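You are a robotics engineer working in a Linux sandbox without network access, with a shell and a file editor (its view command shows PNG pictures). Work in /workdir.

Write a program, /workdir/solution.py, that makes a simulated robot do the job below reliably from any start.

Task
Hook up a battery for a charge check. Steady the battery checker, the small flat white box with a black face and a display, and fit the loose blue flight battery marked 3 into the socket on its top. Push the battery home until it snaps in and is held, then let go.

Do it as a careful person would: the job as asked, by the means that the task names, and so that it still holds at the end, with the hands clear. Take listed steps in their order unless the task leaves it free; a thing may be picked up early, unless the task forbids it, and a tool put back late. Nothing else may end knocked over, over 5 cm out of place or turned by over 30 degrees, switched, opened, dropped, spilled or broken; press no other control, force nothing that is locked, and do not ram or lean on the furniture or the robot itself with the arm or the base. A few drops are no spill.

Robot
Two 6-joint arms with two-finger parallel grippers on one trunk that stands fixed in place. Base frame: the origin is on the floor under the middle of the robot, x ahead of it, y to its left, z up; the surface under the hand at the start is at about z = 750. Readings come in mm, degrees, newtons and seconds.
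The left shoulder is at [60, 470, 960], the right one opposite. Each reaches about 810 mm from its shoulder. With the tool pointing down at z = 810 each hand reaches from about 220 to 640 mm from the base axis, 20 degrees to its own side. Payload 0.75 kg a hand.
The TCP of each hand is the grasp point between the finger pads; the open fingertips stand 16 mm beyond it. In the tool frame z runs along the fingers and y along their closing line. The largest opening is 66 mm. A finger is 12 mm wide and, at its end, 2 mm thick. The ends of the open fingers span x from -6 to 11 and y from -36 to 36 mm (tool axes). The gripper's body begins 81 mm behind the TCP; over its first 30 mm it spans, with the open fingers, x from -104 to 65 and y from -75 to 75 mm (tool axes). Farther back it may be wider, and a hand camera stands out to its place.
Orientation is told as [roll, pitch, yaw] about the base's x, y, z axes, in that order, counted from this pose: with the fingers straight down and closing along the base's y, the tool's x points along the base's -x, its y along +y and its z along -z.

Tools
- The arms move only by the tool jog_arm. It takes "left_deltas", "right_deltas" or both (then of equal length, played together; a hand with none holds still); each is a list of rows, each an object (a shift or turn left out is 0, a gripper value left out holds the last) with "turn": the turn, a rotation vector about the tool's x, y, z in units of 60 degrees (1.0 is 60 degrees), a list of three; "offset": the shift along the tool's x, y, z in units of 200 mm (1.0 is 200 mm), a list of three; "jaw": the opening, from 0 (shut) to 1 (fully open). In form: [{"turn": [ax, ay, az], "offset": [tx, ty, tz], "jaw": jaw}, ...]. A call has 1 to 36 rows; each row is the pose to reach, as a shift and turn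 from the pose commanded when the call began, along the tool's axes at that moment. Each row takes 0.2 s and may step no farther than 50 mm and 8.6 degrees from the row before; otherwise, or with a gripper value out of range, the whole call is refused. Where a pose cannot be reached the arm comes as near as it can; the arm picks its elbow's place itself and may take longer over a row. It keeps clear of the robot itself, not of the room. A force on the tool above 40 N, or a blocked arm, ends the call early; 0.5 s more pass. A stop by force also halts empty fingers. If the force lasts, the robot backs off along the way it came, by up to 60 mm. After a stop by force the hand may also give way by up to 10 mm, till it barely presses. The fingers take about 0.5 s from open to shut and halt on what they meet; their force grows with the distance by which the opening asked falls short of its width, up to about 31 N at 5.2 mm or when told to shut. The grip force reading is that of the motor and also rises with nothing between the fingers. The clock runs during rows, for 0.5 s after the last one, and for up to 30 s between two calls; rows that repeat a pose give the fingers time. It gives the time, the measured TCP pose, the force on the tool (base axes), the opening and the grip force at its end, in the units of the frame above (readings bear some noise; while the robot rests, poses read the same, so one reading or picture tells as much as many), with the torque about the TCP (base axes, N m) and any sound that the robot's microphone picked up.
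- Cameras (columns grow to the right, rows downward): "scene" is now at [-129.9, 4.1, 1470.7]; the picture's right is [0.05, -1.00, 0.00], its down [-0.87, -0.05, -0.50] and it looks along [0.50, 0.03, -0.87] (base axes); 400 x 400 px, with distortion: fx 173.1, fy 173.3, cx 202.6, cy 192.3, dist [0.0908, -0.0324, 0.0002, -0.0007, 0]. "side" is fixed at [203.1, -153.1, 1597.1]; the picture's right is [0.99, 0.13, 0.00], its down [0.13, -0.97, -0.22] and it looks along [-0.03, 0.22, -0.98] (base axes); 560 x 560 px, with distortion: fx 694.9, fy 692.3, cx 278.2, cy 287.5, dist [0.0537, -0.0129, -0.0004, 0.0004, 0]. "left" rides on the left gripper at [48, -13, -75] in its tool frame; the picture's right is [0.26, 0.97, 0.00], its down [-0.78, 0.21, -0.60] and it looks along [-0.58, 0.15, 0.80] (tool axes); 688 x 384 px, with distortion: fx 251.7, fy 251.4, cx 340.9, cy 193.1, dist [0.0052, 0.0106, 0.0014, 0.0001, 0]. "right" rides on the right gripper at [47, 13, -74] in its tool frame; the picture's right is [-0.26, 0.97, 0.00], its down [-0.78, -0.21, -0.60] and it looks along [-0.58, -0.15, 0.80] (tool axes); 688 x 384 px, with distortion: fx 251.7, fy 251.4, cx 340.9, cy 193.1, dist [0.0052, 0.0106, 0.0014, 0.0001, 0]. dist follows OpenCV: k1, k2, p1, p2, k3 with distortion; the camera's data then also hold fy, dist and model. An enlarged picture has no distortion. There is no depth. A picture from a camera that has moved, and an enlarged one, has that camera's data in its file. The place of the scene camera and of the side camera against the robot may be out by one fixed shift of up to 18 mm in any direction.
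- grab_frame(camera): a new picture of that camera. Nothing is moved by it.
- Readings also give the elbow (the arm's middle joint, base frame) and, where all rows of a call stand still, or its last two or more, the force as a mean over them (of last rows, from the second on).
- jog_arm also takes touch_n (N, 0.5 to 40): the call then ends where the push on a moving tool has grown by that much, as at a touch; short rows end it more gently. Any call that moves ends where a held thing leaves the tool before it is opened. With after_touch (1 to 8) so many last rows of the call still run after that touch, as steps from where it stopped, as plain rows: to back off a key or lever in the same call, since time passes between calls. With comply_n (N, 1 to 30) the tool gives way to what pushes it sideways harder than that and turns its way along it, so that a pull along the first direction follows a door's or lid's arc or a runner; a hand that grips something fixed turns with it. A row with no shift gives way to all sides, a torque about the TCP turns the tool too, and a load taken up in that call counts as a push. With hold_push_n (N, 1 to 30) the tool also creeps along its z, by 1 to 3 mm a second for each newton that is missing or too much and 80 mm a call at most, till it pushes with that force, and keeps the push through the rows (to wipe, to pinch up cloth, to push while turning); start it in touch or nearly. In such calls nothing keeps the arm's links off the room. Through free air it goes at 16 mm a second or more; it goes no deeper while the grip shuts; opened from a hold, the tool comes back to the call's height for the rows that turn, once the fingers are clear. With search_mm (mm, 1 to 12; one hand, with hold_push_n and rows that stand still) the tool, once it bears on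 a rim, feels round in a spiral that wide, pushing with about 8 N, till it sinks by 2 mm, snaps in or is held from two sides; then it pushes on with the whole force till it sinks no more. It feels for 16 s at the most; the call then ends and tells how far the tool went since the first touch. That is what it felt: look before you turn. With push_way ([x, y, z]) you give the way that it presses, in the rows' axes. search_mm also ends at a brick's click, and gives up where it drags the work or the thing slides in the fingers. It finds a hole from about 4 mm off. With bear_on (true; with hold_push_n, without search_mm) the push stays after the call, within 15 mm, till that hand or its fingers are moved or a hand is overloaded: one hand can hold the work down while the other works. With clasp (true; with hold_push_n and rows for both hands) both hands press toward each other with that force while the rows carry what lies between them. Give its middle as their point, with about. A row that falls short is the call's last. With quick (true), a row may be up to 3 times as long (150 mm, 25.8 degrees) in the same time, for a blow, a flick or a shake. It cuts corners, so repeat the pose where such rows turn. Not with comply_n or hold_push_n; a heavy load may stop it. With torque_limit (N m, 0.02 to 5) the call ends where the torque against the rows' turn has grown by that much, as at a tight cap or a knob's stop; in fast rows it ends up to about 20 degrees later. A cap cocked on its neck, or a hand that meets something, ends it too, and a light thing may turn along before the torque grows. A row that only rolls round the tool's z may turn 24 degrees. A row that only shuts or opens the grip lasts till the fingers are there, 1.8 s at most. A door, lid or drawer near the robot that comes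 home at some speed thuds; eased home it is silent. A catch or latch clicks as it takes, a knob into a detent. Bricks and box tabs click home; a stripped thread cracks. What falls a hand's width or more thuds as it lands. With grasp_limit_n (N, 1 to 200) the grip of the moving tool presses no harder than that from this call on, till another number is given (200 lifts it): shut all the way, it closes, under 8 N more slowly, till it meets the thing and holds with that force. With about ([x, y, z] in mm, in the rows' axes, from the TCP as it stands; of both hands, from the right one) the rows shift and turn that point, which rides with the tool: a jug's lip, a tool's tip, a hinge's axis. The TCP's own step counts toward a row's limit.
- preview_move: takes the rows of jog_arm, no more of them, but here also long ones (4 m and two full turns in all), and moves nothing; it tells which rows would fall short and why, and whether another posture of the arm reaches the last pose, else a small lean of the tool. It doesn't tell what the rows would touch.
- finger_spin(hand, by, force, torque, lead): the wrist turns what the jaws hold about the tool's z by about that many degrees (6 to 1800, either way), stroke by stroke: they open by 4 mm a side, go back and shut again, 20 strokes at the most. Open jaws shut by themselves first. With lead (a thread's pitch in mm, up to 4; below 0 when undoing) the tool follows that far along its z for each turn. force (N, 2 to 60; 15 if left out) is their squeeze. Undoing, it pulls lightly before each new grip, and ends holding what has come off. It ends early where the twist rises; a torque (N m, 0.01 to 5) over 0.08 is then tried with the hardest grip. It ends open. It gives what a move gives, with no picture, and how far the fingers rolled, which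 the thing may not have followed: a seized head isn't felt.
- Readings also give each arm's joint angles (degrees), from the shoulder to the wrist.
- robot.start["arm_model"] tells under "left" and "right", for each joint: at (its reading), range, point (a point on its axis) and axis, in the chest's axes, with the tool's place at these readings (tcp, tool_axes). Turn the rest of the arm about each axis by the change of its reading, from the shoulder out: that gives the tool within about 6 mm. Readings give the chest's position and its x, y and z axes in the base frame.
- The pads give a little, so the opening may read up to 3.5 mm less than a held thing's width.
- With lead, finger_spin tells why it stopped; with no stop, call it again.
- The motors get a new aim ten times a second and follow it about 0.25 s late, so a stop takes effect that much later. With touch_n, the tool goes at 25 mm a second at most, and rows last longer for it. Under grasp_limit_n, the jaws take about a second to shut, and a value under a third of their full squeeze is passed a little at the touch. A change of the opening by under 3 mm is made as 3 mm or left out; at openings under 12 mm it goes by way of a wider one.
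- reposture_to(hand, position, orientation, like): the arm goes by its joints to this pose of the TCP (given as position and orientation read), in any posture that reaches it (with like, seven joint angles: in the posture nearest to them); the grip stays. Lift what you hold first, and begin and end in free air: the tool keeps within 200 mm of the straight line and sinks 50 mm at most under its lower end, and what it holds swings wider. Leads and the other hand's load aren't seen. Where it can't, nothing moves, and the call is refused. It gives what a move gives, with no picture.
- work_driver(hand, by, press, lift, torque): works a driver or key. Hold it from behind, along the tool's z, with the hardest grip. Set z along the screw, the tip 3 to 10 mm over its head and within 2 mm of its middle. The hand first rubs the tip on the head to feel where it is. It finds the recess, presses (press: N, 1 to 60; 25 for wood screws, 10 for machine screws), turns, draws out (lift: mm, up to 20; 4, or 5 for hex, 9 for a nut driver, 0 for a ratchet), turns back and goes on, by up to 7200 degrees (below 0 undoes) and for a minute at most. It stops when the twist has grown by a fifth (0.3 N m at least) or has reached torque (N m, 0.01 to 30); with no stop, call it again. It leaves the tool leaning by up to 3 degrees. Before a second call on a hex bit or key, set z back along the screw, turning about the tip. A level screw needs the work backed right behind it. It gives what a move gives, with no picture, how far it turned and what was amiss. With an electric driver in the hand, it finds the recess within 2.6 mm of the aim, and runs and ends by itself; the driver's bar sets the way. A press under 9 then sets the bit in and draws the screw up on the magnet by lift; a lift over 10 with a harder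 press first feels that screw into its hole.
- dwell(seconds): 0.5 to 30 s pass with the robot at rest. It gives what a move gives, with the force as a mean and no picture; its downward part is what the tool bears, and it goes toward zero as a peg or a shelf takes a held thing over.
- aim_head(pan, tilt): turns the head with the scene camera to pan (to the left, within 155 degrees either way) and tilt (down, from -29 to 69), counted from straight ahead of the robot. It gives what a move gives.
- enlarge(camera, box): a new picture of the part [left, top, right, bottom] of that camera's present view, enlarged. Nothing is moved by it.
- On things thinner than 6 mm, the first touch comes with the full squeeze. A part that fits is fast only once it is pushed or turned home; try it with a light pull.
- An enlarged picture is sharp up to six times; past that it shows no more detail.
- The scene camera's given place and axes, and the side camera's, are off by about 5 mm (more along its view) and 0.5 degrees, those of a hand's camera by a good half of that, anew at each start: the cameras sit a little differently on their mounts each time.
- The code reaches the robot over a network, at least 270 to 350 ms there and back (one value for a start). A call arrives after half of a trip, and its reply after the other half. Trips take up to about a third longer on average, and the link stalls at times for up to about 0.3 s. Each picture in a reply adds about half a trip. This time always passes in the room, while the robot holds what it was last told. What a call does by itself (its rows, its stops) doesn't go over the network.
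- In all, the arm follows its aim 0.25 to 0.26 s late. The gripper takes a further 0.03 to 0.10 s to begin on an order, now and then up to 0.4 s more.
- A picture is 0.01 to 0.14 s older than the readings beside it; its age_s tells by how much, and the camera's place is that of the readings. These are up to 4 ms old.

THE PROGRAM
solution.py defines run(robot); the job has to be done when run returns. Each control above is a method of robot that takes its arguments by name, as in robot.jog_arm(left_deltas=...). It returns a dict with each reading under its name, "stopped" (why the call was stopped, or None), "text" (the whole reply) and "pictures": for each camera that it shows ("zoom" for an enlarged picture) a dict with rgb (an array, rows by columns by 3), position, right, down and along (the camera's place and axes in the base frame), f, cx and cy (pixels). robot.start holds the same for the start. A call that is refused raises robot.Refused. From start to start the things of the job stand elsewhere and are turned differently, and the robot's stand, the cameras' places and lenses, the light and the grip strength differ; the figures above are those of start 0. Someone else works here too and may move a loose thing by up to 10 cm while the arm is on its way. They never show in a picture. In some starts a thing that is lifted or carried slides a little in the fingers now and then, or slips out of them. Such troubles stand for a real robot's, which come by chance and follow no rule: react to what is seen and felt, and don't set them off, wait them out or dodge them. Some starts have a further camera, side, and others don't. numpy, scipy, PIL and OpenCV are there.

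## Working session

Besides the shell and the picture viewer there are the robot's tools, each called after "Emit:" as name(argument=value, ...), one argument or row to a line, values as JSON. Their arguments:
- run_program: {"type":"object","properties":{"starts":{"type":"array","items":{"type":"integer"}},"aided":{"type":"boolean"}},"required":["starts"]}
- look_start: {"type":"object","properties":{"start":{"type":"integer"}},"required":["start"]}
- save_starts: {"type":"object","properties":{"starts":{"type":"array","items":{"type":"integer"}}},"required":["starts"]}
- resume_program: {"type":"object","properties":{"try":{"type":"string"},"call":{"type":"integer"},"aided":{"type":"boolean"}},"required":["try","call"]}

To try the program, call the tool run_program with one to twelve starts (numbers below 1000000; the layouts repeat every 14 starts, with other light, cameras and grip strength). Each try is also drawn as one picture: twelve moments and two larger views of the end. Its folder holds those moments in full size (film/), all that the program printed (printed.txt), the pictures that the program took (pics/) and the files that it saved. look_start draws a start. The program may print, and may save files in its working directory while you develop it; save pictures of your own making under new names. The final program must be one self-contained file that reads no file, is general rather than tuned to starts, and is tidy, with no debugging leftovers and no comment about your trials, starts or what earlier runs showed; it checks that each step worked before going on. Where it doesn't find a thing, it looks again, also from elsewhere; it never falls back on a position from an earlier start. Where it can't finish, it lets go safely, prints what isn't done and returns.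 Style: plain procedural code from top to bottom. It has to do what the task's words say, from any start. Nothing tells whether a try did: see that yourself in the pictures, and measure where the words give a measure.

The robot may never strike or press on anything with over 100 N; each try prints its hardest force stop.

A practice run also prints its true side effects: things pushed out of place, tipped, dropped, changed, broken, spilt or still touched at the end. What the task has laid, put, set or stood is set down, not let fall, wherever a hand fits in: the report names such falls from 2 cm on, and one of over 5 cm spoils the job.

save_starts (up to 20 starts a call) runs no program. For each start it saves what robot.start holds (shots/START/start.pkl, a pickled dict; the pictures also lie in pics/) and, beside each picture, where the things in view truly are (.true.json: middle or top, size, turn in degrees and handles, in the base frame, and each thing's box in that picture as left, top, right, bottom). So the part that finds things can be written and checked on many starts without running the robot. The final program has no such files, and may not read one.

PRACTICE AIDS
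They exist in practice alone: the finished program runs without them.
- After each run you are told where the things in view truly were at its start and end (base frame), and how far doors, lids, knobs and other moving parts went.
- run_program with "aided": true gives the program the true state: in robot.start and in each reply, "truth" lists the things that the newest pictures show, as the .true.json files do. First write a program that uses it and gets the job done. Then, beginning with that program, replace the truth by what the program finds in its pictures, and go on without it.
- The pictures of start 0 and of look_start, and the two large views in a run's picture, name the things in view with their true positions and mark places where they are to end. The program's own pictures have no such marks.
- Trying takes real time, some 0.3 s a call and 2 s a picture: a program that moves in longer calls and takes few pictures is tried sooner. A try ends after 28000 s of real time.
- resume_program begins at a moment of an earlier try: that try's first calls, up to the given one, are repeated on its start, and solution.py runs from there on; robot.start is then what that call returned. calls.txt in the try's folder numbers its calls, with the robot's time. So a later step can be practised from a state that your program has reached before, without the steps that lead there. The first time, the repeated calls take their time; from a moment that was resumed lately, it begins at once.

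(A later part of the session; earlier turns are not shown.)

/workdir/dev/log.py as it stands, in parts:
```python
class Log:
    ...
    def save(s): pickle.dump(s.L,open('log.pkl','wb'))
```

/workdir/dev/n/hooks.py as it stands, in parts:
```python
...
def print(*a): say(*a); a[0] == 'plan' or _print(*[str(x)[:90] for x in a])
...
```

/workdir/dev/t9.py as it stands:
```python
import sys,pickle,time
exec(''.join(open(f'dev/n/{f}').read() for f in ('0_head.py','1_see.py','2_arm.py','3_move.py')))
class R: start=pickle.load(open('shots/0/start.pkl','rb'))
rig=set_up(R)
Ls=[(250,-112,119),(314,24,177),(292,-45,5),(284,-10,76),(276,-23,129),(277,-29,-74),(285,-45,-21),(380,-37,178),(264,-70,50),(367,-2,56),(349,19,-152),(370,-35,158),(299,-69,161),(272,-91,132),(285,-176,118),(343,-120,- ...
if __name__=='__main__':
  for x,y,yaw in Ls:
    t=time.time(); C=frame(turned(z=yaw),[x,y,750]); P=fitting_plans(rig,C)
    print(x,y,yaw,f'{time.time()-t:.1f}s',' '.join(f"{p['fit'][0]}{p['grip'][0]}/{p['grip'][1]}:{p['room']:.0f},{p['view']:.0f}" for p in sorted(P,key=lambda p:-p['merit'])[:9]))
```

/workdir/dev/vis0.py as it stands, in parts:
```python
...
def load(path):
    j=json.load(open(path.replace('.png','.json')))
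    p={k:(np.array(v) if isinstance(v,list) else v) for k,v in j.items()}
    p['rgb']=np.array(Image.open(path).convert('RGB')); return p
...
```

```bash
cd /workdir; cat dev/n/4_steps.py
```

```text
# The steps of the job

def shifted(rig, hand, pose):
    """A pose that the head has seen, in a hand's own reckoning."""
    return frame(None, rig[hand]["offset"]) @ pose


def off_seat(checker, battery):
    return gap(checker @ in_socket(SEAT_Y), battery)


def find_battery(rig, checker):
    """Where the battery lies, on the bench or on the checker's face, and the model for the side that is up."""
    battery, model = find(rig, BATTERY, OVERTURNED, ON_EDGE)
    sight = rig["head"]["position"] - battery[:3, 3]
    on_face = frame(None, sight * FACE_Z / sight[2]) @ battery
    return on_face if np.all(np.abs((inverse(checker) @ on_face)[:2, 3]) < CHECKER["box"][1][:2]) else battery, model


def approach(rig, hand, model, place, pose, jaw):
    """Goes to 60 mm over a pose on a thing, and sees that the thing is still at its place."""
    expect = shifted(rig, hand, place)
    travel(rig, hand, raised(expect @ pose, 60), jaw)
    rig["doubted"].append((model, place))
    seen = hand_look(rig, hand, model, expect, 30)
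    if gap(seen, expect)[0] > 45:
        raise Setback(f"the {model['name']} has been moved")
    rig["doubted"].pop()
    return seen


def straddle(rig, hand, grip, model, battery, height):
    """Steers the open fingers to this height above their place on either side of the battery."""
    for attempt in range(4):
        settle(rig, hand, raised(battery @ grip_pose(grip), height), 1 + height / 12, 2)
        battery = hand_look(rig, hand, model, battery, 5)
        miss = (inverse(battery) @ where(rig, hand) - grip_pose(grip))[:3, 3] - height * UP
        if np.all(np.abs(miss) < np.array([3.0, 4.0, 0.9 + 0.3 * attempt]) + height / 8):
            return battery
    raise Setback("the fingers do not get to their place beside the battery")


def grasp(rig, hand, grip, model, battery):
    """Feels for the surface on either side of the battery and shuts the fingers on it just above that."""
    seen = approach(rig, hand, model, battery, grip_pose(grip), gape(grip))
    for height in (30, 16):
        seen = straddle(rig, hand, grip, model, seen, height)
    contact = raised(grip_pose(grip), -TIP_CLEARANCE)
    touch_down(rig, hand, seen @ contact, 3)
    seen = look_at_touch(rig, hand, model, seen, contact)
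    relax(rig, hand)
    seen = straddle(rig, hand, grip, model, seen, 0)
    relax(rig, hand)
    rig[hand]["offset"] = seen[:3, 3] - battery[:3, 3]
    rig["grasp"], rig["held"] = (hand, grip), inverse(where(rig, hand)) @ seen
    set_jaw(rig, hand, 0)
    if abs(opening(rig, hand) - (19 if grip in SIDE_GRIPS else 46)) > 4.5:
        rig["doubted"].append((model, battery))
        raise Setback("the fingers have not shut on the battery")
    rig["doubted"].clear()


def pick_up(rig, hand, grip, model, battery):
    park(rig, other(hand))
    grasp(rig, hand, grip, model, battery)
    raise_to_carry(rig)


def battery_in_hand(rig):
    hand = rig["grasp"][0]
    return where(rig, hand) @ rig["held"]


def raise_to_carry(rig):
    hand = rig["grasp"][0]
    lift(rig, hand, TABLE_Z + CARRY_HEIGHT + rig[hand]["offset"][2] - battery_in_hand(rig)[2, 3])


def note_grip(rig, battery):
    """Takes note of how the battery sits in the fingers, which must still allow it to be fitted."""
    hand, grip = rig["grasp"]
    rig["held"] = inverse(where(rig, hand)) @ battery
    slide = inverse(grip_pose(grip) @ rig["held"])
    if not -12 < slide[1, 3] < 7 or slide[2, 3] < -4 or gap(slide, np.eye(4))[1] > 12:
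        raise Setback("the battery has slid in the fingers")


def sits_well(rig):
    try:
        note_grip(rig, hand_look(rig, rig["grasp"][0], BATTERY, battery_in_hand(rig), 8))
    except Setback:
        return False
    return True


def let_go(rig):
    hand, grip = rig["grasp"]
    relax(rig, hand, 6)
    rig["grasp"] = None
    set_jaw(rig, hand, gape(grip))
    lift(rig, hand, 35)


def set_down(rig, place):
    hand = rig["grasp"][0]
    goal = shifted(rig, hand, place) @ inverse(rig["held"])
    travel(rig, hand, raised(goal, CARRY_HEIGHT))
    settle(rig, hand, raised(goal, 25), 2, 2)
    touch_down(rig, hand, raised(goal, 8), 3)
    let_go(rig)
    park(rig, hand)


def turn_over(rig, checker, model, battery):
    """Takes the battery by its ends and rolls it a quarter turn toward label up, or first moves it to where that can be done."""
    grasps = grasps_at(rig, battery, END_GRIPS, checker)
    if not grasps:
        raise Setback("the battery is out of reach")
    lean = 38 if model is OVERTURNED else 0
    hand, grip = min(grasps, key=lambda way: abs(way[1][1] - lean))
    pick_up(rig, hand, grip, model, battery)
    turn, release = grip[0], grip
    if grip[1] == lean:
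        battery, release, lean = battery_in_hand(rig), (turn, -47), 0
        if model is ON_EDGE:
            pic, near_side = close_up(rig, hand, around(model, battery, 5), 12), 4.5 if turn else -4.5
            battery = locate(pic, model, battery, 10, fingers(where(rig, hand), opening(rig, hand)))[0]
            if min(blueness(pic, battery, near_side, z) for z in (6, 13)) < 0.15:
                release = (turn, 40)
        rig["held"] = inverse(grip_pose(release))
    set_down(rig, resting_place(rig, checker, [(hand, release), (hand, (turn, lean))]))


def steady(rig, hand, checker, pose):
    """Presses a hand's shut fingertips on the checker's face and leaves them there; gives their pose on it."""
    rig["tried"].append((hand, pose))
    seen = approach(rig, hand, CHECKER, checker, pose, 0)
    for height in (30, 16):
        settle(rig, hand, raised(seen @ pose, height), 1.5, 2)
        seen = hand_look(rig, hand, CHECKER, seen, 5)
    touch_down(rig, hand, seen @ pose, 4)
    seen = look_at_touch(rig, hand, CHECKER, seen, pose)
    rig[hand]["offset"] = seen[:3, 3] - checker[:3, 3]
    steadying = inverse(seen) @ where(rig, hand)
    x, y, _ = carried(steadying, TIP)
    if not (-46 < x < 12 and abs(y) < 34):
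        raise Setback("the fingertips have missed the checker's face")
    return steadying


def bring_over(rig, checker, steadying):
    """Carries the battery to where the socket is in view and the other hand is clear; gives the checker as seen there."""
    hand = rig["grasp"][0]
    seen = shifted(rig, hand, checker)
    over = seen @ in_socket(-10, CARRY_HEIGHT - FACE_Z) @ inverse(rig["held"])
    goals = [over] + [frame(None, turned(z=heading(over) + way) @ (-25, 0, 0)) @ over for way in (0, -45, 45, -90, 90)]
    travel(rig, hand, goals[np.minimum(room_along(rig, hand, goals), 45).argmax()])
    seen, battery, _ = socket_look(rig, hand, seen, battery_in_hand(rig), steadying, 25, 3.0)
    note_grip(rig, battery)
    rig[hand]["offset"] = seen[:3, 3] - checker[:3, 3]
    return seen


def lay(rig, checker, steadying, stages):
    """Steers the battery through stages (y, z, slack) down between the socket's rails, its connector at the end wall."""
    hand = rig["grasp"][0]
    for y, z, slack in stages:
        for attempt in range(5):
            settle(rig, hand, checker @ in_socket(y, z) @ inverse(rig["held"]), slack / 2, 2)
            checker, battery, lit = socket_look(rig, hand, checker, battery_in_hand(rig), steadying)
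            if lit:
                return checker
            note_grip(rig, battery)
            miss = inverse(checker @ in_socket(y, z)) @ battery
            straight = abs(heading(miss)) < 3 and gap(miss, np.eye(4))[1] < 5
            if straight and np.hypot(*miss[:2, 3]) < slack + 0.25 * attempt and miss[2, 3] < 4:
                break
        else:
            raise Setback("the battery does not line up with the socket")
    return checker


def shows_charge(rig, camera, checker):
    return display_lit(close_up(rig, camera, around(CHECKER, checker, 0), 3), checker)


def push_home(rig, checker, steadying):
    """Presses the battery down, harder and harder until it snaps in, and lets go; true where a hand sees it held."""
    hand, hold = rig["grasp"][0], other(rig["grasp"][0])
    checker, battery, lit = socket_look(rig, hand, checker, battery_in_hand(rig), steadying)
    start = where(rig, hand)
    for _ in range(9):
        if lit or off_seat(checker, battery)[0] > 7 or push(rig, hand) > 24:
            break
        reply = bear_down(rig, hand, start)
        checker, battery, lit = socket_look(rig, hand, checker, battery_in_hand(rig), steadying)
        lit = lit or reply.get("heard") == "snap"
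    let_go(rig)
    checker, battery, lit = socket_look(rig, hand, checker, battery, steadying, 8, 3.0)
    lit = lit or shows_charge(rig, hold, hand_look(rig, hold, CHECKER, where(rig, hold) @ inverse(steadying), 5))
    return lit and off_seat(checker, battery)[0] < 3.5


def draw_back(rig):
    """Takes the hands off the work, the fitting hand first, and out to their sides."""
    if rig["grasp"] and opening(rig, rig["grasp"][0]) < 5:
        rig["grasp"] = None
    for hand in (rig["fit"], other(rig["fit"])):
        for _ in range(2):
            try:
                relax(rig, hand)
                if holds(rig, hand):
                    raise_to_carry(rig)
                else:
                    lift(rig, hand, max(TABLE_Z + 75 + rig[hand]["offset"][2] - carried(where(rig, hand), TIP)[2], 0))
                park(rig, hand)
                break
            except (Setback, rig["robot"].Refused) as setback:
                print("While drawing back:", setback)


def carry_on(rig):
    """Takes the job on from its present state; true once the battery is seen to be home."""
    checker, _ = find(rig, CHECKER)
    if rig["tried"] and not rig["grasp"] and shows_charge(rig, "scene", checker):
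        return True
    plans = fitting_plans(rig, checker)
    if not plans:
        raise Setback("the hands cannot both work at the checker")
    if rig["grasp"] and not sits_well(rig):
        set_down(rig, resting_place(rig, checker, [rig["grasp"]]))
    battery, model = (None, BATTERY) if rig["grasp"] else find_battery(rig, checker)
    if model is not BATTERY:
        turn_over(rig, checker, model, battery)
        return False
    grasps = [rig["grasp"]] if rig["grasp"] else grasps_at(rig, battery, SIDE_GRIPS + END_GRIPS, checker)
    if not grasps:
        raise Setback("the battery is out of reach")
    plan = max(plans, key=lambda plan: plan["merit"] + 15 * ((plan["fit"], plan["grip"]) in grasps))
    fit, grip = plan["fit"], plan["grip"]
    print("plan", fit, grip, round(plan["room"]), round(plan["view"]), (fit, grip) in grasps, pp(plan["steady"]))

    if (fit, grip) not in grasps:
        if rig["grasp"]:
            set_down(rig, resting_place(rig, checker, [rig["grasp"], (fit, grip)]))
        else:
            pick_up(rig, *grasps[0], BATTERY, battery)
        return False

    rig["fit"] = fit
    lies_in_socket = battery is not None and np.all(np.less(off_seat(checker, battery), (5, 15)))
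    if battery is not None and not lies_in_socket:
        pick_up(rig, fit, grip, BATTERY, battery)
    park(rig, fit)
    if rig["grasp"] and not sits_well(rig):
        return False
    steadying = steady(rig, other(fit), checker, plan["steady"])
    stages = [(-6, 15, 3.5), (-3.5, 7, 1.8), (SEAT_Y - 0.3, 2, 1.4)]
    if lies_in_socket:
        grasp(rig, fit, grip, BATTERY, battery)
        seen = socket_look(rig, fit, shifted(rig, fit, checker), battery_in_hand(rig), steadying, 10, 3.0)[0]
        stages = stages[-1:]
    else:
        seen = bring_over(rig, checker, steadying)
    return push_home(rig, lay(rig, seen, steadying, stages), steadying)


def run(robot):
    rig = set_up(robot)
    done, trouble = False, "it does not snap in"
    for _ in range(22):
        try:
            done = carry_on(rig)
        except (Setback, robot.Refused) as setback:
            trouble = str(setback)
            print("Setback:", trouble)
        draw_back(rig)
        if done:
            print("The battery is home and held, and the display shows its charge.")
            return
    with suppress(Setback, robot.Refused):
        if rig["grasp"]:
            set_down(rig, resting_place(rig, find(rig, CHECKER)[0], [rig["grasp"]]))
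    print(f"Not done: the battery is not fitted ({trouble}).")
```

```bash
cd /workdir; cat dev/n/hooks.py dev/n/drop.py dev/b.sh dev/ed.py dev/r.sh dev/tr.sh dev/flow.sh dev/sum.sh dev/raw.py; ls dev runs | head -150
```

```text
# ---- development hooks ----
import pickle, time, os
from PIL import Image
np.set_printoptions(precision=1, suppress=True, linewidth=220)
NOTES = []; LAST = {}
TRACE = open('trace.txt', 'w'); _print = print
def say(*a): _print(*a, file=TRACE, flush=True)
def print(*a): say(*a); a[0] == 'plan' or _print(*[str(x)[:90] for x in a])
def pp(T): return f"{T[:3,3]} {Rotation.from_matrix(T[:3,:3]).as_euler('xyz',degrees=True)}"
def extra(r):
    return [l for l in r['text'].split('\n') if not any(l.startswith(k) for k in ('time','left_','right_','chest','head')) and 'allow a turn' not in l]
class Log:
    def __init__(s, robot):
        s.r = robot; s.start = robot.start; s.L = [('start', {}, s.strip(robot.start))]; s.Refused = robot.Refused
    def strip(s, r):
        d = {k: v for k, v in r.items() if k != 'pictures'}
        d['pictures'] = {c: {a: b for a, b in p.items() if a != 'rgb'} for c, p in r.get('pictures', {}).items()}
        return d
    def __getattr__(s, n):
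        f = getattr(s.r, n)
        def g(**kw):
            r = f(**kw); s.L.append((n, kw, s.strip(r)))
            if n not in ('enlarge', 'grab_frame') and extra(r) != LAST.get('extra', []): LAST['extra'] = extra(r); extra(r) and say('   !', len(s.L)-1, extra(r))
            return r
        return g
def keep(rig, more):
    pickle.dump((len(rig['robot'].L) - 1, {h: {k: v for k, v in rig[h].items() if k != 'lens'} for h in HANDS}, more), open(f"state{len(rig['robot'].L)-1}.pkl", 'wb'))
def note(rig, text):
    pic, fits = LAST['pic'], LAST['fits']
    im = np.ascontiguousarray(pic['rgb'].copy())
    for kind, (pose, score, *_) in fits.items():
        pts = outline(CHECKER if kind == 'C' else BATTERY, carried(inverse(pose), pic['position']))[0][::2]
        for u, v in project(pic, carried(pose, pts)):
            if abs(u) < 5000 and abs(v) < 5000: cv2.circle(im, (int(u*16), int(v*16)), 16, (255, 0, 0) if kind == 'C' else (0, 255, 0), -1, cv2.LINE_AA, 4)
    text = f"{len(NOTES)} c{len(rig['robot'].L)-1} t{rig['reply']['time']:.0f} {text} " + ' '.join(f'{k}{v[1]:.2f}' for k, v in fits.items())
    cv2.putText(im, text, (4, im.shape[0]-8), 0, .6, (255, 255, 0), 1, cv2.LINE_AA)
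    Image.fromarray(im).save(f'note{len(NOTES):03d}.jpg', quality=88)
    NOTES.append((dict(pic, rgb=cv2.imencode('.png', pic['rgb'])[1]), dict(fits), text, {k: v for k, v in rig['reply'].items() if k != 'pictures'}))
    return text
def wrap(name):
    def deco(g):
        f = globals()[name]; globals()[name] = lambda *a, **k: g(f, *a, **k)
    return deco
@wrap('close_up')
def _(f, rig, *a):
    if LAST.get('fits'): report(rig)
    LAST['pic'] = f(rig, *a); LAST['fits'] = {}; LAST['cam'] = a[0]; LAST['rig'] = rig; LAST['tool'] = where(rig, a[0]) if a[0] in HANDS else None; return LAST['pic']
def report(rig):
    fits, tool = LAST['fits'], LAST['tool']
    if not fits: return
    line = note(rig, LAST['cam'])
    if len(fits) == 2:
        S = inverse(fits['C'][0] @ in_socket())
        line += f" C {fits['C'][0][:3,3]} {heading(fits['C'][0]):.1f} rel {pp(S @ fits['B'][0])} tip {carried(S @ tool, TIP)}"
    else:
        pose = list(fits.values())[0][0]; line += ' ' + pp(pose)
        if tool is not None: line += f" tip {carried(inverse(pose) @ tool, TIP)}"
    if len(fits) == 2: line += f" F {np.array(rig['reply'][LAST['cam'] + '_force']) @ fits['C'][0][:3,:3]}" + ' LIT' * bool(LAST.pop('lit', 0))
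    say(line); LAST['fits'] = {}
@wrap('locate')
def _(f, pic, model, expect, span, cover=(), tilt=3.0):
    r = f(pic, model, expect, span, cover, tilt); LAST['fits']['C' if model is CHECKER else 'B'] = (*r, expect, span, cover); return r
@wrap('far_look')
def _(f, rig, camera, model, *a):
    r = f(rig, camera, model, *a); LAST['fits']['C' if model is CHECKER else 'B'] = (*r, *a); report(rig); return r
@wrap('display_lit')
def _(f, pic, checker):
    LAST['lit'] = f(pic, checker); return LAST['lit']
for _n in ('turn_over', 'grasp', 'raise_to_carry', 'set_down', 'steady', 'bring_over', 'lay', 'push_home', 'draw_back', 'carry_on'):
    def _g(f, rig, *a, _n=_n, **k):
        say(f'-- {_n} c{len(rig["robot"].L)-1}', *[x for x in a if isinstance(x, (str, tuple))])
        keep(rig, dict(args=a, grasp=rig['grasp'], held=rig.get('held'), fit=rig['fit'], tried=list(rig['tried']), doubted=[]))
        return f(rig, *a, **k)
    wrap(_n)(_g)
@wrap('touch_down')
def _(f, rig, hand, contact, steps):
    n = len(rig['robot'].L)
    try: return f(rig, hand, contact, steps)
    finally: say('touch', hand, np.array([r[hand + '_position'][2] - contact[2, 3] for _, _, r in rig['robot'].L[n:]]), 'Fz', np.array([r[hand + '_force'][2] for _, _, r in rig['robot'].L[n:]]).round().astype(int))
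@wrap('look_at_touch')
def _(f, rig, hand, *a):
    r = f(rig, hand, *a); say('depth', hand, round(rig[hand]['depth'], 1)); return r
@wrap('let_go')
def _(f, rig):
    n, hand = len(rig['robot'].L), rig['grasp'][0]; p = where(rig, hand)[:3, 3]
    try: return f(rig)
    finally: say('letgo', *[r[hand + '_position'] - p for _, _, r in rig['robot'].L[n:]])
for _n in ('hand_look', 'socket_look'):
    @wrap(_n)
    def _(f, rig, *a, **k):
        try: return f(rig, *a, **k)
        finally: report(rig)
@wrap('run')
def _(f, robot):
    robot = Log(robot); t = time.process_time()
    try: f(robot)
    finally:
        pickle.dump(robot.L, open('log.pkl', 'wb')); pickle.dump(NOTES, open('notes.pkl', 'wb')); print('cpu', round(time.process_time() - t))
DROPS = []
@wrap('lay')
def _(f, rig, checker, steadying, stages):
    if not DROPS:
        DROPS.append(1); hand = rig['grasp'][0]
        rng = np.random.default_rng(int(abs(rig['robot'].start['left_position'][0] * 1000 + rig['robot'].start['right_position'][1] * 37)) + SEED)
        for _ in range(50):
            dx, dy, yaw = rng.uniform(-10, 12), rng.uniform(-12, 22), rng.uniform(-25, 25)
            goal = checker @ in_socket(dy, CARRY_HEIGHT - FACE_Z) @ frame(turned(z=yaw), (dx, 0, 0)) @ inverse(rig['held'])
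            if room_along(rig, hand, [goal]).min() > 8: break
        say('DROP at', round(dx), round(dy), round(yaw))
        settle(rig, hand, goal, 3, 2); set_jaw(rig, hand, 30); rig['grasp'] = None
        raise Setback('dropped for the test')
    return f(rig, checker, steadying, stages)
#!/bin/bash
cd /workdir; cat dev/n/[0-4]*.py dev/n/hooks.py > solution.py; python3 -m pyflakes solution.py 2>/dev/null | head; python3 -c "import ast;ast.parse(open('solution.py').read())"
H,S,A,M,T=[f'/workdir/dev/n/{x}.py' for x in ('0_head','1_see','2_arm','3_move','4_steps')]; K='/workdir/dev/n/hooks.py'
def sub(f, a, b, n=1):
    s=open(f).read(); assert s.count(a)>=1, (f,a)
    if n==1: assert s.count(a)==1,(f,a,s.count(a))
    open(f,'w').write(s.replace(a,b))
def fn(f, name, new):
    import re
    s=open(f).read(); m=re.search(r'^def '+name+r'\(.*?(?=^\S|\Z)', s.replace('\ndef '+name+'(', '\ndef '+name+'(',1), re.S|re.M)
    a=s.index('def '+name+'('); m=re.compile(r'\n\n\n(?=\S)|\n*\Z').search(s,a)
    open(f,'w').write(s[:a]+new.strip('\n')+s[m.start():])
#!/bin/bash
# usage: r.sh run call  -> solution.py that carries on from that saved state
cd /workdir; (cat dev/n/[0-4]*.py dev/n/hooks.py dev/n/resume.py; echo "RUN, CALL = '$1', $2"; cat dev/n/x8.py) > solution.py
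#!/bin/bash
# usage: tr.sh run from to
sed -n "${2:-1},${3:-999}p" /workdir/runs/$1/trace.txt | grep -v " scene " | sed -E 's/ +/ /g; s/\[ /[/g; s/ t[0-9]+ / /; s/left/L/; s/right/R/' | cut -c1-190
#!/bin/bash
for d in /workdir/runs/$1*; do echo "$(basename $d): $(grep -E '^--|Setb|While|DROP|!' $d/trace.txt | grep -E 'grasp|turn_over|Setb|push_home|While|DROP|!|steady' | sed 's/-- //; s/left/L/g; s/right/R/g; s/Setback: the/SB/; s/  */ /g' | cut -c1-70 | tr '\n' '|' | cut -c1-900)"; done
#!/bin/bash
for d in /workdir/runs/$1_start*; do echo "== $(basename $d): $(grep -c -- '-- carry_on' $d/trace.txt) rounds; $(grep -E 'Setback|While|pop|thud|Not done|stopped|slip' $d/trace.txt | cut -c1-90 | tr '\n' '|')"; grep '^plan' $d/trace.txt | cut -c1-40 | tr '\n' '|'; grep '^depth' $d/trace.txt | tr '\n' ' '; echo; done
import pickle,cv2,numpy as np,sys
from PIL import Image
N=pickle.load(open(f'/workdir/runs/{sys.argv[1]}/notes.pkl','rb'))
idx=[int(a) for a in sys.argv[2:]]; W=Image.new('RGB',(2*560,(len(idx)+1)//2*313))
for k,i in enumerate(idx):
    m=cv2.imdecode(N[i][0]['rgb'],1); m=cv2.resize(m,(int(m.shape[1]*313/m.shape[0]),313),interpolation=cv2.INTER_AREA)
    cv2.putText(m,N[i][2],(3,308),0,.45,(255,255,0),1); W.paste(Image.fromarray(m),(k%2*560,k//2*313))
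W.save('/tmp/m.jpg',quality=90)
dev:
a.png
a1.py
an1.py
an2.py
an3.py
b.sh
cal.py
dbg.py
e1.py
e2.py
e3.py
e4.py
ed.py
flow.sh
k1.py
k2.py
k3.py
k4.py
k5.py
k6.py
k7.py
k8.py
kin.py
lg.py
lib0.py
log.py
m1.py
m_scene0.png
m_scene1.png
m_side0.png
m_side1.png
mont.py
n
n_v1
p1.py
r.sh
raw.py
s1.py
s2.py
s3.py
show.py
sum.sh
t1.py
t10.py
t11.py
t2.py
t3.py
t4.py
t5.py
t6.py
t7.py
t8.py
t9.py
tr.sh
v1.py
vis0.py

runs:
002_start0
003_start5
004_start5
005_start6
006_start3
007_start5
008_start5
009_start0
010_start9
011_start9
012_start9
013_start9
014_start9
015_start9
016_start0
016_start1
017_start0
017_start2
017_start3
017_start4
018_start0
019_start0
019_start2
019_start3
020_start0
020_start10
020_start7
020_start8
021_start7
022_start7
023_start7
024_start11
024_start12
024_start13
024_start15
024_start19
024_start20
024_start23
024_start28
025_start0
026_start12
026_start13
026_start15
026_start20
027_start12
028_start31
028_start32
028_start34
028_start36
```

```bash
cd /workdir; sed -n 1,45p runs/028_start36/trace.txt | cut -c1-200; python3 dev/raw.py 028_start36 0 1 16 17 18 19; ls runs/028_start36 runs/028_start36/film
```

```text
-- carry_on c0
0 c1 t0 scene C0.64 [295.1 -68.8 751.5] [-0.3 -0.1 49.6]
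1 c2 t0 scene C0.51 [295.6 -68.7 750.9] [-0.3 -0.1 50.5]
2 c3 t0 scene C0.16 [271.  392.3 750.1] [ 0.   0.  90.2]
3 c4 t0 scene C0.17 [ 321.4 -108.7  750.1] [ -0.   -0.  -40.3]
4 c7 t13 scene C0.64 [295.1 -68.8 751.5] [-0.3 -0.1 49.6]
5 c8 t13 scene C0.52 [295.7 -68.8 750.7] [-0.3 -0.1 50.5]
6 c9 t13 scene C0.16 [255.6 -16.1 750.1] [   0.     0.  -130.1]
7 c10 t13 scene C0.63 [295.2 -68.8 751.4] [-0.3 -0.1 49.6]
8 c11 t13 scene C0.49 [295.6 -68.8 750.8] [-0.3 -0.1 50.6]
9 c12 t13 scene C0.15 [283.6 387.5 750. ] [  -0.     0.  -179.7]
10 c13 t13 scene C0.17 [ 304.2 -109.8  749.8] [  -0.    -0.  -129.6]
11 c16 t33 left C0.33 [274.3 -51.8 760.9] [-1.1  0.8 46.7] tip [134.9  42.  150. ]
12 c17 t33 left C0.40 [268.4 -57.8 760.9] [-0.5  1.2 46.6] tip [142.2  43.6 150.7]
13 c20 t46 left C0.25 [474.3   2.  749.1] [  -0.1    0.6 -109.7] tip [  12.  -153.3  158.1]
14 c21 t46 left C0.22 [481.9  -0.2 754.8] [   0.     0.6 -109.5] tip [  12.3 -161.   152.6]
15 c23 t54 left C0.24 [203.8 230.6 749.2] [-0.7  2.3 86.6] tip [ -16.7 -127.7  147. ]
16 c27 t70 right C0.51 [258.6 -53.9 748.8] [-0.8 -1.1 52.5] tip [ 29.8 -77.3 156.3]
17 c28 t70 right C0.50 [262.5 -54.3 754.1] [  -1.8    2.7 -128.4] tip [-32.9  66.5 153.5]
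18 c31 t84 right C0.65 [259.4 -52.9 750.6] [  -0.5    1.  -128.6] tip [-53.   43.7 155.1]
19 c32 t84 right C0.68 [259.7 -52.6 749.6] [  -1.3    1.1 -128.6] tip [-53.1  41.3 156.5]
20 c34 t90 scene B0.57 [383.3  52.3 750. ] [ -0.    0.  -91.2]
21 c35 t90 scene B0.49 [383.   52.8 750.1] [ -0.   -0.  -90.7]
plan left (-90, 0) 18 22 True [-45.4  28.8  33.1] [153.3 -28.1   1.8]
-- grasp c35 left (-90, 0)
22 c38 t103 left B0.76 [348.1  45.1 755.1] [ -0.   -1.5 -93.3] tip [-9.  33.8 61. ]
23 c41 t109 left B0.72 [349.9  44.  756.5] [ -0.7  -1.7 -93. ] tip [-0.1 -6.5 30.2]
24 c44 t114 left B0.75 [350.2  44.5 756.5] [ -0.7  -1.8 -93.1] tip [ 1.1 -2.8 17.4]
touch left [ 8.3  6.1  3.4  0.7 -1.9 -3.7 -3.8 -3.9] Fz [ 4  5  6  4  5  6 10 13]
25 c53 t126 left B0.92 [350.8  45.  756.2] [ -0.2  -1.7 -92.9] tip [ 0.7 -3.9 -3.6]
depth left 4.6
26 c57 t132 left B0.90 [348.   44.4 752.8] [ -0.3  -1.5 -92.9] tip [-0.5 -2.9  0. ]
27 c60 t137 left B0.93 [347.9  44.2 752.5] [ -0.2  -1.4 -92.9] tip [ 0.5 -3.4  2.5]
-- raise_to_carry c62
28 c67 t152 left B0.84 [324.2 277.2 810.4] [ -0.9  -3.2 -73.2] tip [-1.5 -3.   3. ]
-- steady c67 right
29 c69 t157 right C0.55 [260.6 -53.3 750.1] [  -3.2    3.9 -130.3] tip [-40.5  17.2  83.5]
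30 c72 t164 right C0.52 [260.  -54.2 746.5] [  -8.2    3.9 -130.5] tip [-36.9  14.5  56.7]
31 c73 t164 right C0.40 [260.5 -54.5 747.1] [  -4.3    4.3 -130.5] tip [-37.1  17.8  54.6]
Setback: the right camera does not find the checker where it was
-- draw_back c73
-- raise_to_carry c74
-- carry_on c79
32 c80 t181 scene C0.63 [295.1 -68.9 751.5] [-0.3 -0.1 49.6]
33 c81 t181 scene C0.51 [295.6 -68.8 750.8] [-0.3 -0.1 50.5]
runs/028_start36:
calls.txt
film
film.png
log.pkl
note000.jpg
note001.jpg
note002.jpg
note003.jpg
note004.jpg
note005.jpg
note006.jpg
note007.jpg
note008.jpg
note009.jpg
note010.jpg
note011.jpg
note012.jpg
note013.jpg
note014.jpg
note015.jpg
note016.jpg
note017.jpg
note018.jpg
note019.jpg
note020.jpg
note021.jpg
note022.jpg
note023.jpg
note024.jpg
note025.jpg
note026.jpg
note027.jpg
note028.jpg
note029.jpg
note030.jpg
note031.jpg
note032.jpg
note033.jpg
note034.jpg
note035.jpg
note036.jpg
note037.jpg
note038.jpg
note039.jpg
note040.jpg
note041.jpg
note042.jpg
note043.jpg
note044.jpg
note045.jpg
note046.jpg
note047.jpg
note048.jpg
note049.jpg
note050.jpg
note051.jpg
note052.jpg
note053.jpg
note054.jpg
note055.jpg
note056.jpg
note057.jpg
note058.jpg
note059.jpg
note060.jpg
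note061.jpg
note062.jpg
note063.jpg
note064.jpg
note065.jpg
note066.jpg
note067.jpg
note068.jpg
note069.jpg
note070.jpg
note071.jpg
note072.jpg
note073.jpg
note074.jpg
note075.jpg
note076.jpg
note077.jpg
note078.jpg
note079.jpg
note080.jpg
note081.jpg
note082.jpg
note083.jpg
note084.jpg
note085.jpg
note086.jpg
note087.jpg
note088.jpg
note089.jpg
note090.jpg
note091.jpg
note092.jpg
note093.jpg
note094.jpg
note095.jpg
note096.jpg
note097.jpg
note098.jpg
note099.jpg
note100.jpg
note101.jpg
note102.jpg
note103.jpg
note104.jpg
note105.jpg
note106.jpg
note107.jpg
note108.jpg
note109.jpg
note110.jpg
note111.jpg
note112.jpg
note113.jpg
note114.jpg
note115.jpg
note116.jpg
note117.jpg
note118.jpg
note119.jpg
note120.jpg
note121.jpg
note122.jpg
note123.jpg
note124.jpg
note125.jpg
note126.jpg
note127.jpg
note128.jpg
note129.jpg
note130.jpg
note131.jpg
note132.jpg
note133.jpg
note134.jpg
note135.jpg
note136.jpg
note137.jpg
note138.jpg
note139.jpg
note140.jpg
note141.jpg
note142.jpg
note143.jpg
note144.jpg
note145.jpg
note146.jpg
note147.jpg
note148.jpg
note149.jpg
note150.jpg
note151.jpg
note152.jpg
note153.jpg
note154.jpg
note155.jpg
note156.jpg
note157.jpg
note158.jpg
note159.jpg
note160.jpg
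note161.jpg
note162.jpg
note163.jpg
note164.jpg
note165.jpg
note166.jpg
note167.jpg
note168.jpg
note169.jpg
note170.jpg
note171.jpg
note172.jpg
note173.jpg
note174.jpg
note175.jpg
note176.jpg
note177.jpg
note178.jpg
note179.jpg
note180.jpg
note181.jpg
note182.jpg
note183.jpg
note184.jpg
note185.jpg
note186.jpg
note187.jpg
note188.jpg
note189.jpg
note190.jpg
note191.jpg
note192.jpg
note193.jpg
note194.jpg
note195.jpg
note196.jpg
note197.jpg
note198.jpg
note199.jpg
note200.jpg
note201.jpg
note202.jpg
note203.jpg
note204.jpg
note205.jpg
note206.jpg
note207.jpg
note208.jpg
note209.jpg
note210.jpg
note211.jpg
note212.jpg
note213.jpg
note214.jpg
note215.jpg
note216.jpg
note217.jpg
note218.jpg
note219.jpg
note220.jpg
note221.jpg
note222.jpg
note223.jpg
note224.jpg
note225.jpg
note226.jpg
note227.jpg
note228.jpg
note229.jpg
note230.jpg
note231.jpg
note232.jpg
note233.jpg
note234.jpg
note235.jpg
note236.jpg
note237.jpg
note238.jpg
note239.jpg
note240.jpg
note241.jpg
note242.jpg
note243.jpg
note244.jpg
note245.jpg
note246.jpg
note247.jpg
note248.jpg
note249.jpg
note250.jpg
note251.jpg
note252.jpg
note253.jpg
note254.jpg
note255.jpg
note256.jpg
note257.jpg
note258.jpg
note259.jpg
note260.jpg
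note261.jpg
note262.jpg
note263.jpg
note264.jpg
note265.jpg
note266.jpg
note267.jpg
note268.jpg
note269.jpg
note270.jpg
note271.jpg
note272.jpg
note273.jpg
note274.jpg
note275.jpg
note276.jpg
note277.jpg
note278.jpg
note279.jpg
note280.jpg
note281.jpg
note282.jpg
note283.jpg
note284.jpg
note285.jpg
note286.jpg
note287.jpg
note288.jpg
note289.jpg
note290.jpg
note291.jpg
note292.jpg
note293.jpg
note294.jpg
note295.jpg
note296.jpg
note297.jpg
note298.jpg
note299.jpg
note300.jpg
note301.jpg
note302.jpg
note303.jpg
note304.jpg
note305.jpg
note306.jpg
note307.jpg
note308.jpg
note309.jpg
note310.jpg
note311.jpg
note312.jpg
note313.jpg
note314.jpg
note315.jpg
note316.jpg
note317.jpg
note318.jpg
note319.jpg
note320.jpg
note321.jpg
note322.jpg
note323.jpg
note324.jpg
note325.jpg
note326.jpg
note327.jpg
note328.jpg
note329.jpg
note330.jpg
note331.jpg
note332.jpg
note333.jpg
note334.jpg
note335.jpg
note336.jpg
note337.jpg
note338.jpg
note339.jpg
note340.jpg
note341.jpg
note342.jpg
note343.jpg
note344.jpg
note345.jpg
note346.jpg
note347.jpg
note348.jpg
note349.jpg
note350.jpg
note351.jpg
note352.jpg
note353.jpg
note354.jpg
note355.jpg
note356.jpg
note357.jpg
note358.jpg
note359.jpg
note360.jpg
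note361.jpg
note362.jpg
note363.jpg
note364.jpg
note365.jpg
note366.jpg
note367.jpg
note368.jpg
note369.jpg
note370.jpg
note371.jpg
note372.jpg
note373.jpg
note374.jpg
note375.jpg
note376.jpg
note377.jpg
note378.jpg
note379.jpg
note380.jpg
note381.jpg
note382.jpg
note383.jpg
note384.jpg
note385.jpg
note386.jpg
note387.jpg
note388.jpg
note389.jpg
note390.jpg
note391.jpg
note392.jpg
note393.jpg
note394.jpg
note395.jpg
note396.jpg
note397.jpg
note398.jpg
note399.jpg
note400.jpg
note401.jpg
note402.jpg
note403.jpg
note404.jpg
note405.jpg
note406.jpg
note407.jpg
note408.jpg
note409.jpg
note410.jpg
note411.jpg
note412.jpg
note413.jpg
note414.jpg
note415.jpg
note416.jpg
note417.jpg
note418.jpg
note419.jpg
note420.jpg
note421.jpg
note422.jpg
note423.jpg
note424.jpg
note425.jpg
note426.jpg
note427.jpg
note428.jpg
note429.jpg
note430.jpg
note431.jpg
note432.jpg
note433.jpg
note434.jpg
note435.jpg
note436.jpg
note437.jpg
note438.jpg
note439.jpg
note440.jpg
note441.jpg
note442.jpg
note443.jpg
note444.jpg
note445.jpg
note446.jpg
note447.jpg
note448.jpg
note449.jpg
note450.jpg
note451.jpg
note452.jpg
note453.jpg
note454.jpg
note455.jpg
note456.jpg
note457.jpg
note458.jpg
note459.jpg
note460.jpg
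note461.jpg
note462.jpg
note463.jpg
note464.jpg
note465.jpg
note466.jpg
note467.jpg
note468.jpg
note469.jpg
note470.jpg
note471.jpg
note472.jpg
note473.jpg
note474.jpg
note475.jpg
note476.jpg
note477.jpg
note478.jpg
note479.jpg
note480.jpg
note481.jpg
note482.jpg
note483.jpg
note484.jpg
note485.jpg
note486.jpg
note487.jpg
note488.jpg
note489.jpg
note490.jpg
note491.jpg
note492.jpg
note493.jpg
note494.jpg
note495.jpg
note496.jpg
note497.jpg
note498.jpg
note499.jpg
note500.jpg
note501.jpg
note502.jpg
note503.jpg
note504.jpg
note505.jpg
note506.jpg
note507.jpg
note508.jpg
note509.jpg
note510.jpg
note511.jpg
note512.jpg
note513.jpg
note514.jpg
note515.jpg
note516.jpg
note517.jpg
note518.jpg
note519.jpg
note520.jpg
note521.jpg
note522.jpg
notes.pkl
pics
printed.txt
solution.py
state0.pkl
state102.pkl
state108.pkl
state109.pkl
state113.pkl
state137.pkl
state140.pkl
state141.pkl
state143.pkl
state166.pkl
state174.pkl
state175.pkl
state181.pkl
state203.pkl
state211.pkl
state212.pkl
state218.pkl
state240.pkl
state246.pkl
state247.pkl
state252.pkl
state274.pkl
state277.pkl
state278.pkl
state281.pkl
state304.pkl
state307.pkl
state308.pkl
state310.pkl
state332.pkl
state337.pkl
state338.pkl
state342.pkl
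state35.pkl
state364.pkl
state367.pkl
state368.pkl
state371.pkl
state394.pkl
state402.pkl
state403.pkl
state407.pkl
state430.pkl
state447.pkl
state453.pkl
state463.pkl
state535.pkl
state543.pkl
state550.pkl
state62.pkl
state625.pkl
state644.pkl
state649.pkl
state652.pkl
state653.pkl
state656.pkl
state67.pkl
state679.pkl
state680.pkl
state681.pkl
state705.pkl
state706.pkl
state707.pkl
state729.pkl
state73.pkl
state730.pkl
state732.pkl
state74.pkl
state754.pkl
state755.pkl
state756.pkl
state778.pkl
state779.pkl
state780.pkl
state79.pkl
state803.pkl
state804.pkl
state806.pkl
state827.pkl
state828.pkl
state829.pkl
state851.pkl
state852.pkl
trace.txt

runs/028_start36/film:
00_0s.png
01_54s.png
02_107s.png
03_191s.png
04_299s.png
05_468s.png
06_685s.png
07_855s.png
08_1057s.png
09_1378s.png
10_1697s.png
11_2041s.png
```

View /tmp/m.jpg

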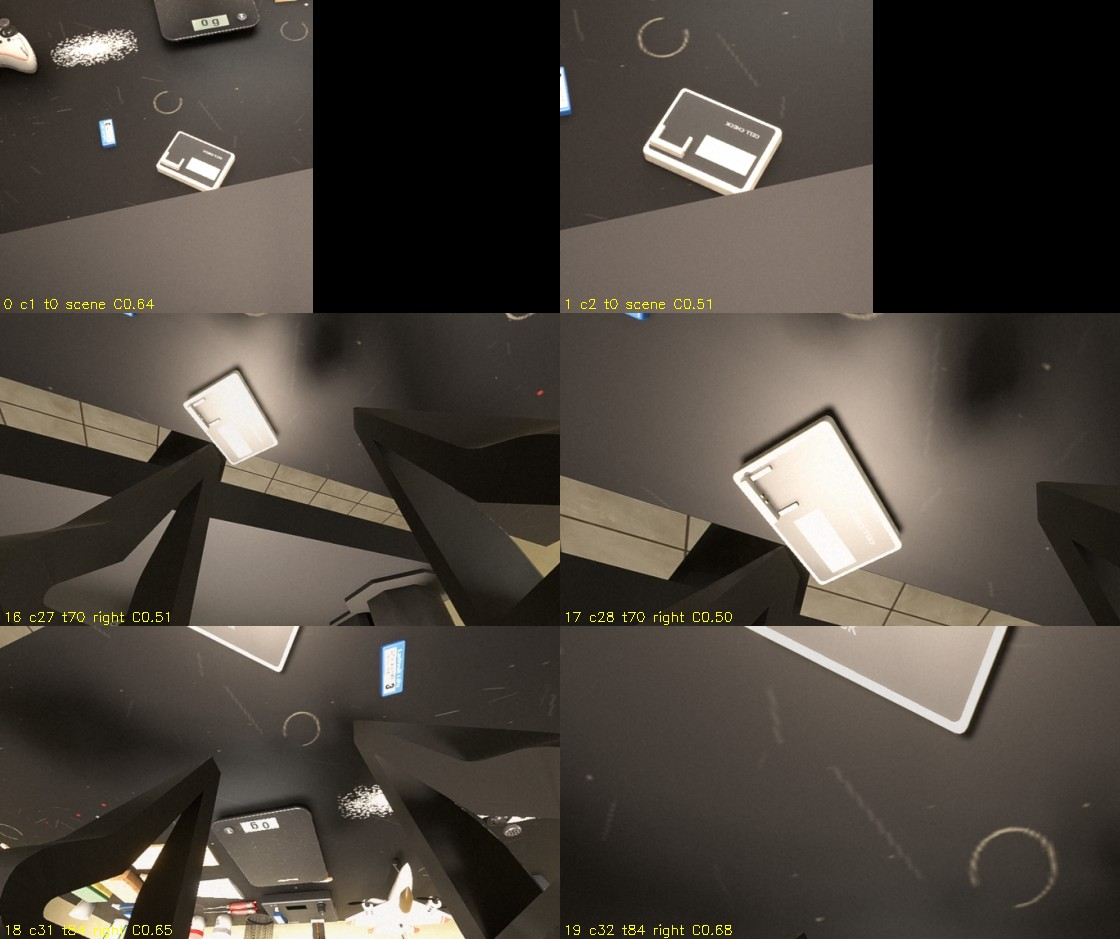

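```bash
cd /workdir; python3 dev/raw.py 028_start36 29 30 31 11 12 22; for d in runs/0[12]*; do [ -f $d/trace.txt ] && echo "$(basename $d) $(grep ' scene ' $d/trace.txt | head -4 | awk '{printf "%s ", $5}')"; done | column -c 200; grep -h ' scene C' runs/02*/trace.txt | awk '{print substr($5,2,3)}' | sort | uniq -c | tr '\n' ' '
```

```text
     94 0.1      51 0.2       4 0.3      11 0.4      75 0.5      81 0.6      19 0.7      24 0.8      94 0.9 bash: column: command not found
```

View /tmp/m.jpg

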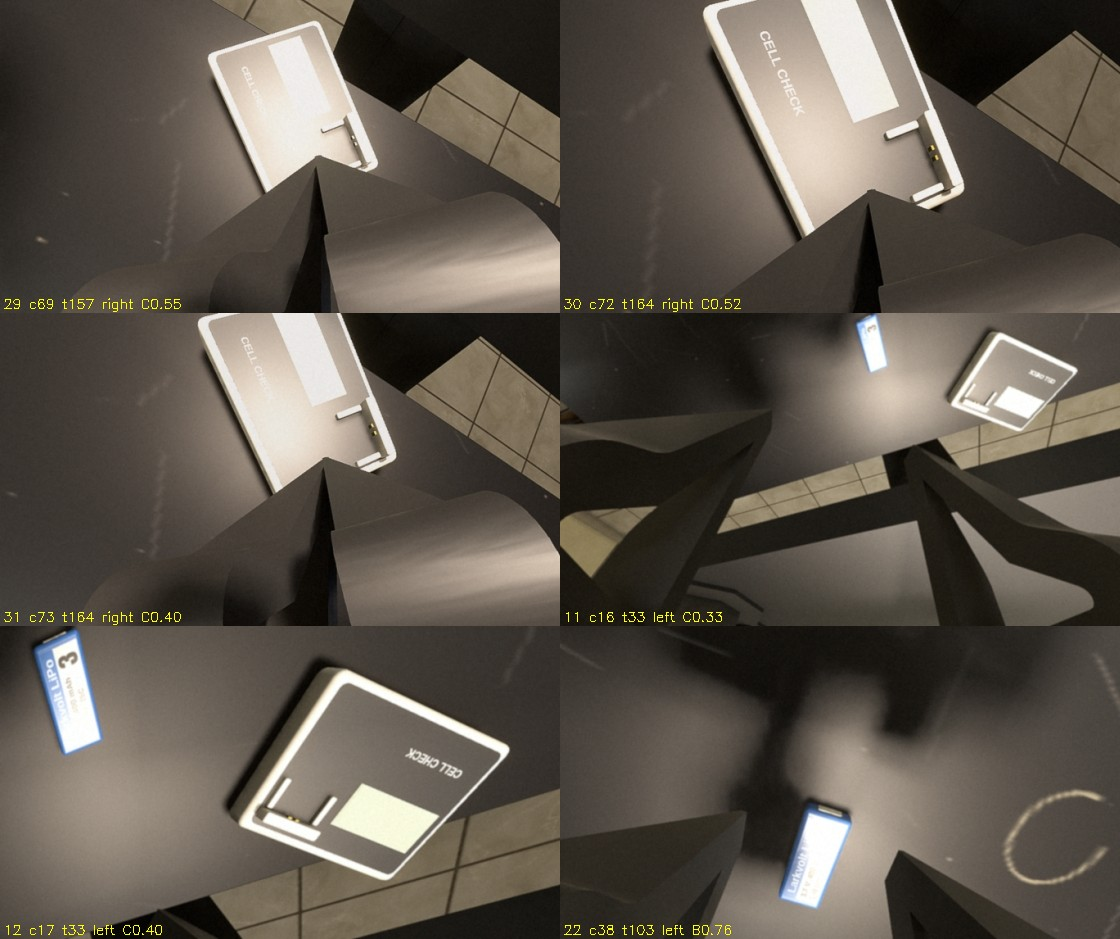

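```bash
cd /workdir; python3 -c "
from PIL import Image
a=Image.open('runs/028_start36/note012.jpg'); b=Image.open('runs/028_start36/note001.jpg'); print(a.size,b.size)
W=Image.new('RGB',(a.width+b.width,max(a.height,b.height))); W.paste(a,(0,0)); W.paste(b,(a.width,0)); W.save('/tmp/m.jpg',quality=90)"; for d in runs/0[12]*; do [ -f $d/trace.txt ] && echo -n "$(basename $d|sed 's/_start/:/') $(grep ' scene ' $d/trace.txt | head -4 | awk '{printf "%s ", $5}')| "; done
```

```text
(688, 382) (400, 400)
016:0 C0.88 C0.94 B0.63 B0.65 | 016:1 C0.93 C0.93 B0.00 B0.82 | 017:0 C0.89 C0.94 B0.63 B0.65 | 017:2 C0.86 C0.67 B0.54 B0.52 | 017:3 C0.94 C0.92 B0.54 B0.61 | 017:4 C0.98 C0.99 B0.00 B0.58 | 018:0 | 019:0 C0.88 C0.95 B0.63 B0.65 | 019:2 C0.86 C0.67 B0.54 B0.53 | 019:3 C0.94 C0.91 B0.55 B0.61 | 020:0 C0.88 C0.94 B0.62 B0.65 | 020:10 C0.75 C0.71 B0.24 B0.65 | 020:7 C0.88 C0.90 B0.75 B0.87 | 020:8 C0.88 C0.92 B0.57 B0.60 | 021:7 | 022:7 | 023:7 | 024:11 C0.91 C0.91 B0.64 B0.61 | 024:12 C0.93 C0.95 B0.20 B0.69 | 024:13 C0.92 C0.93 B0.68 B0.70 | 024:15 C0.93 C0.92 B0.18 B0.76 | 024:19 C0.93 C0.85 B0.61 B0.68 | 024:20 C0.92 C0.92 B0.71 B0.76 | 024:23 C0.69 C0.72 B0.51 B0.54 | 024:28 C0.76 C0.63 B0.66 B0.68 | 025:0 C0.89 C0.92 B0.25 B0.17 | 026:12 C0.93 C0.95 B0.20 B0.69 | 026:13 C0.93 C0.93 B0.66 B0.69 | 026:15 C0.93 C0.92 B0.00 B0.76 | 026:20 C0.92 C0.92 B0.70 B0.76 | 027:12 C0.93 C0.94 B0.51 B0.48 | 028:31 C0.69 C0.67 B0.60 B0.66 | 028:32 C0.71 C0.55 B0.33 B0.34 | 028:34 C0.92 C0.91 B0.56 B0.49 | 028:36 C0.64 C0.51 C0.16 C0.17 | 
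```

View /tmp/m.jpg

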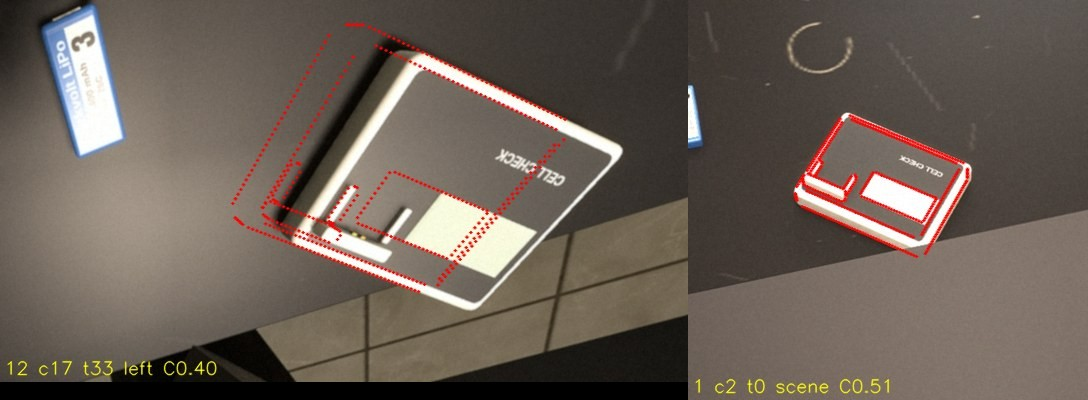

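```bash
cd /workdir; ls shots | tr '\n' ' '; ls shots/0 shots/0/pics; python3 -c "
import json,glob
f=sorted(glob.glob('shots/0/pics/*scene*.true.json'))[0]; d=json.load(open(f)); print(json.dumps(d)[:900])"; cat dev/t10.py | head -40
```

```text
0 1 10 11 12 13 14 15 16 17 18 19 2 3 4 5 6 7 8 9 shots/0:
pics
start.pkl

shots/0/pics:
000_left.json
000_left.png
000_left.true.json
000_right.json
000_right.png
000_right.true.json
000_scene.json
000_scene.png
000_scene.true.json
000_side.json
000_side.png
000_side.true.json
{"time_s": 0.0, "things": [{"name": "battery checker", "centre": [250.0, -112.0, 764.0], "size": [95.0, 70.0, 29.0], "yaw": 119.0, "tilt": 0, "foot_top_z": [750.0, 779.0], "box": [218, 187, 244, 205]}, {"name": "white remote elevator stick", "centre": [515.0, 230.0, 803.0], "handles": [[515.0, 230.0, 805.0]], "moves": "turns", "axis": [0.08, -1.0, 0.0], "pivot": [515.0, 230.0, 780.0], "now": 0.0, "shut_open": [0.0, 22.0]}, {"name": "white remote right steering trim button", "centre": [496.0, 229.0, 786.0], "handles": [[496.0, 229.0, 787.0]], "moves": "slides", "axis": [0.0, 0.0, -1.0], "now": -0.0, "shut_open": [0.0, 1.0]}, {"name": "white remote left steering trim button", "centre": [495.0, 243.0, 786.0], "handles": [[495.0, 243.0, 787.0]], "moves": "slides", "axis": [0.0, 0.0, -1.0], "now": -0.0, "shut_open": [0.0, 1.0]}, {"name": "white remote flight mode switch", "centre": [490.0, 27
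import sys; sys.argv=sys.argv; __name__='x'
exec(open('dev/t9.py').read())
rng=np.random.default_rng(int(sys.argv[1]))
cases=[(285,-176,118)]
for x,y,yaw in Ls[:14]:
    for k in range(3):
        a=rng.uniform(0,2*np.pi); d=rng.uniform(60,100)
        if x+d*np.cos(a)>215: cases.append((round(x+d*np.cos(a)),round(y+d*np.sin(a)),yaw))
for x,y,yaw in cases:
    C=frame(turned(z=yaw),[x,y,750]); P=fitting_plans(rig,C)
    if not P or max(p['room'] for p in P)<20:
        print(x,y,yaw,' '.join(f"{p['fit'][0]}{p['grip'][0]}/{p['grip'][1]}:{p['room']:.0f},{p['view']:.0f}" for p in sorted(P,key=lambda p:-p['merit'])[:5]))
print(len(cases))
```

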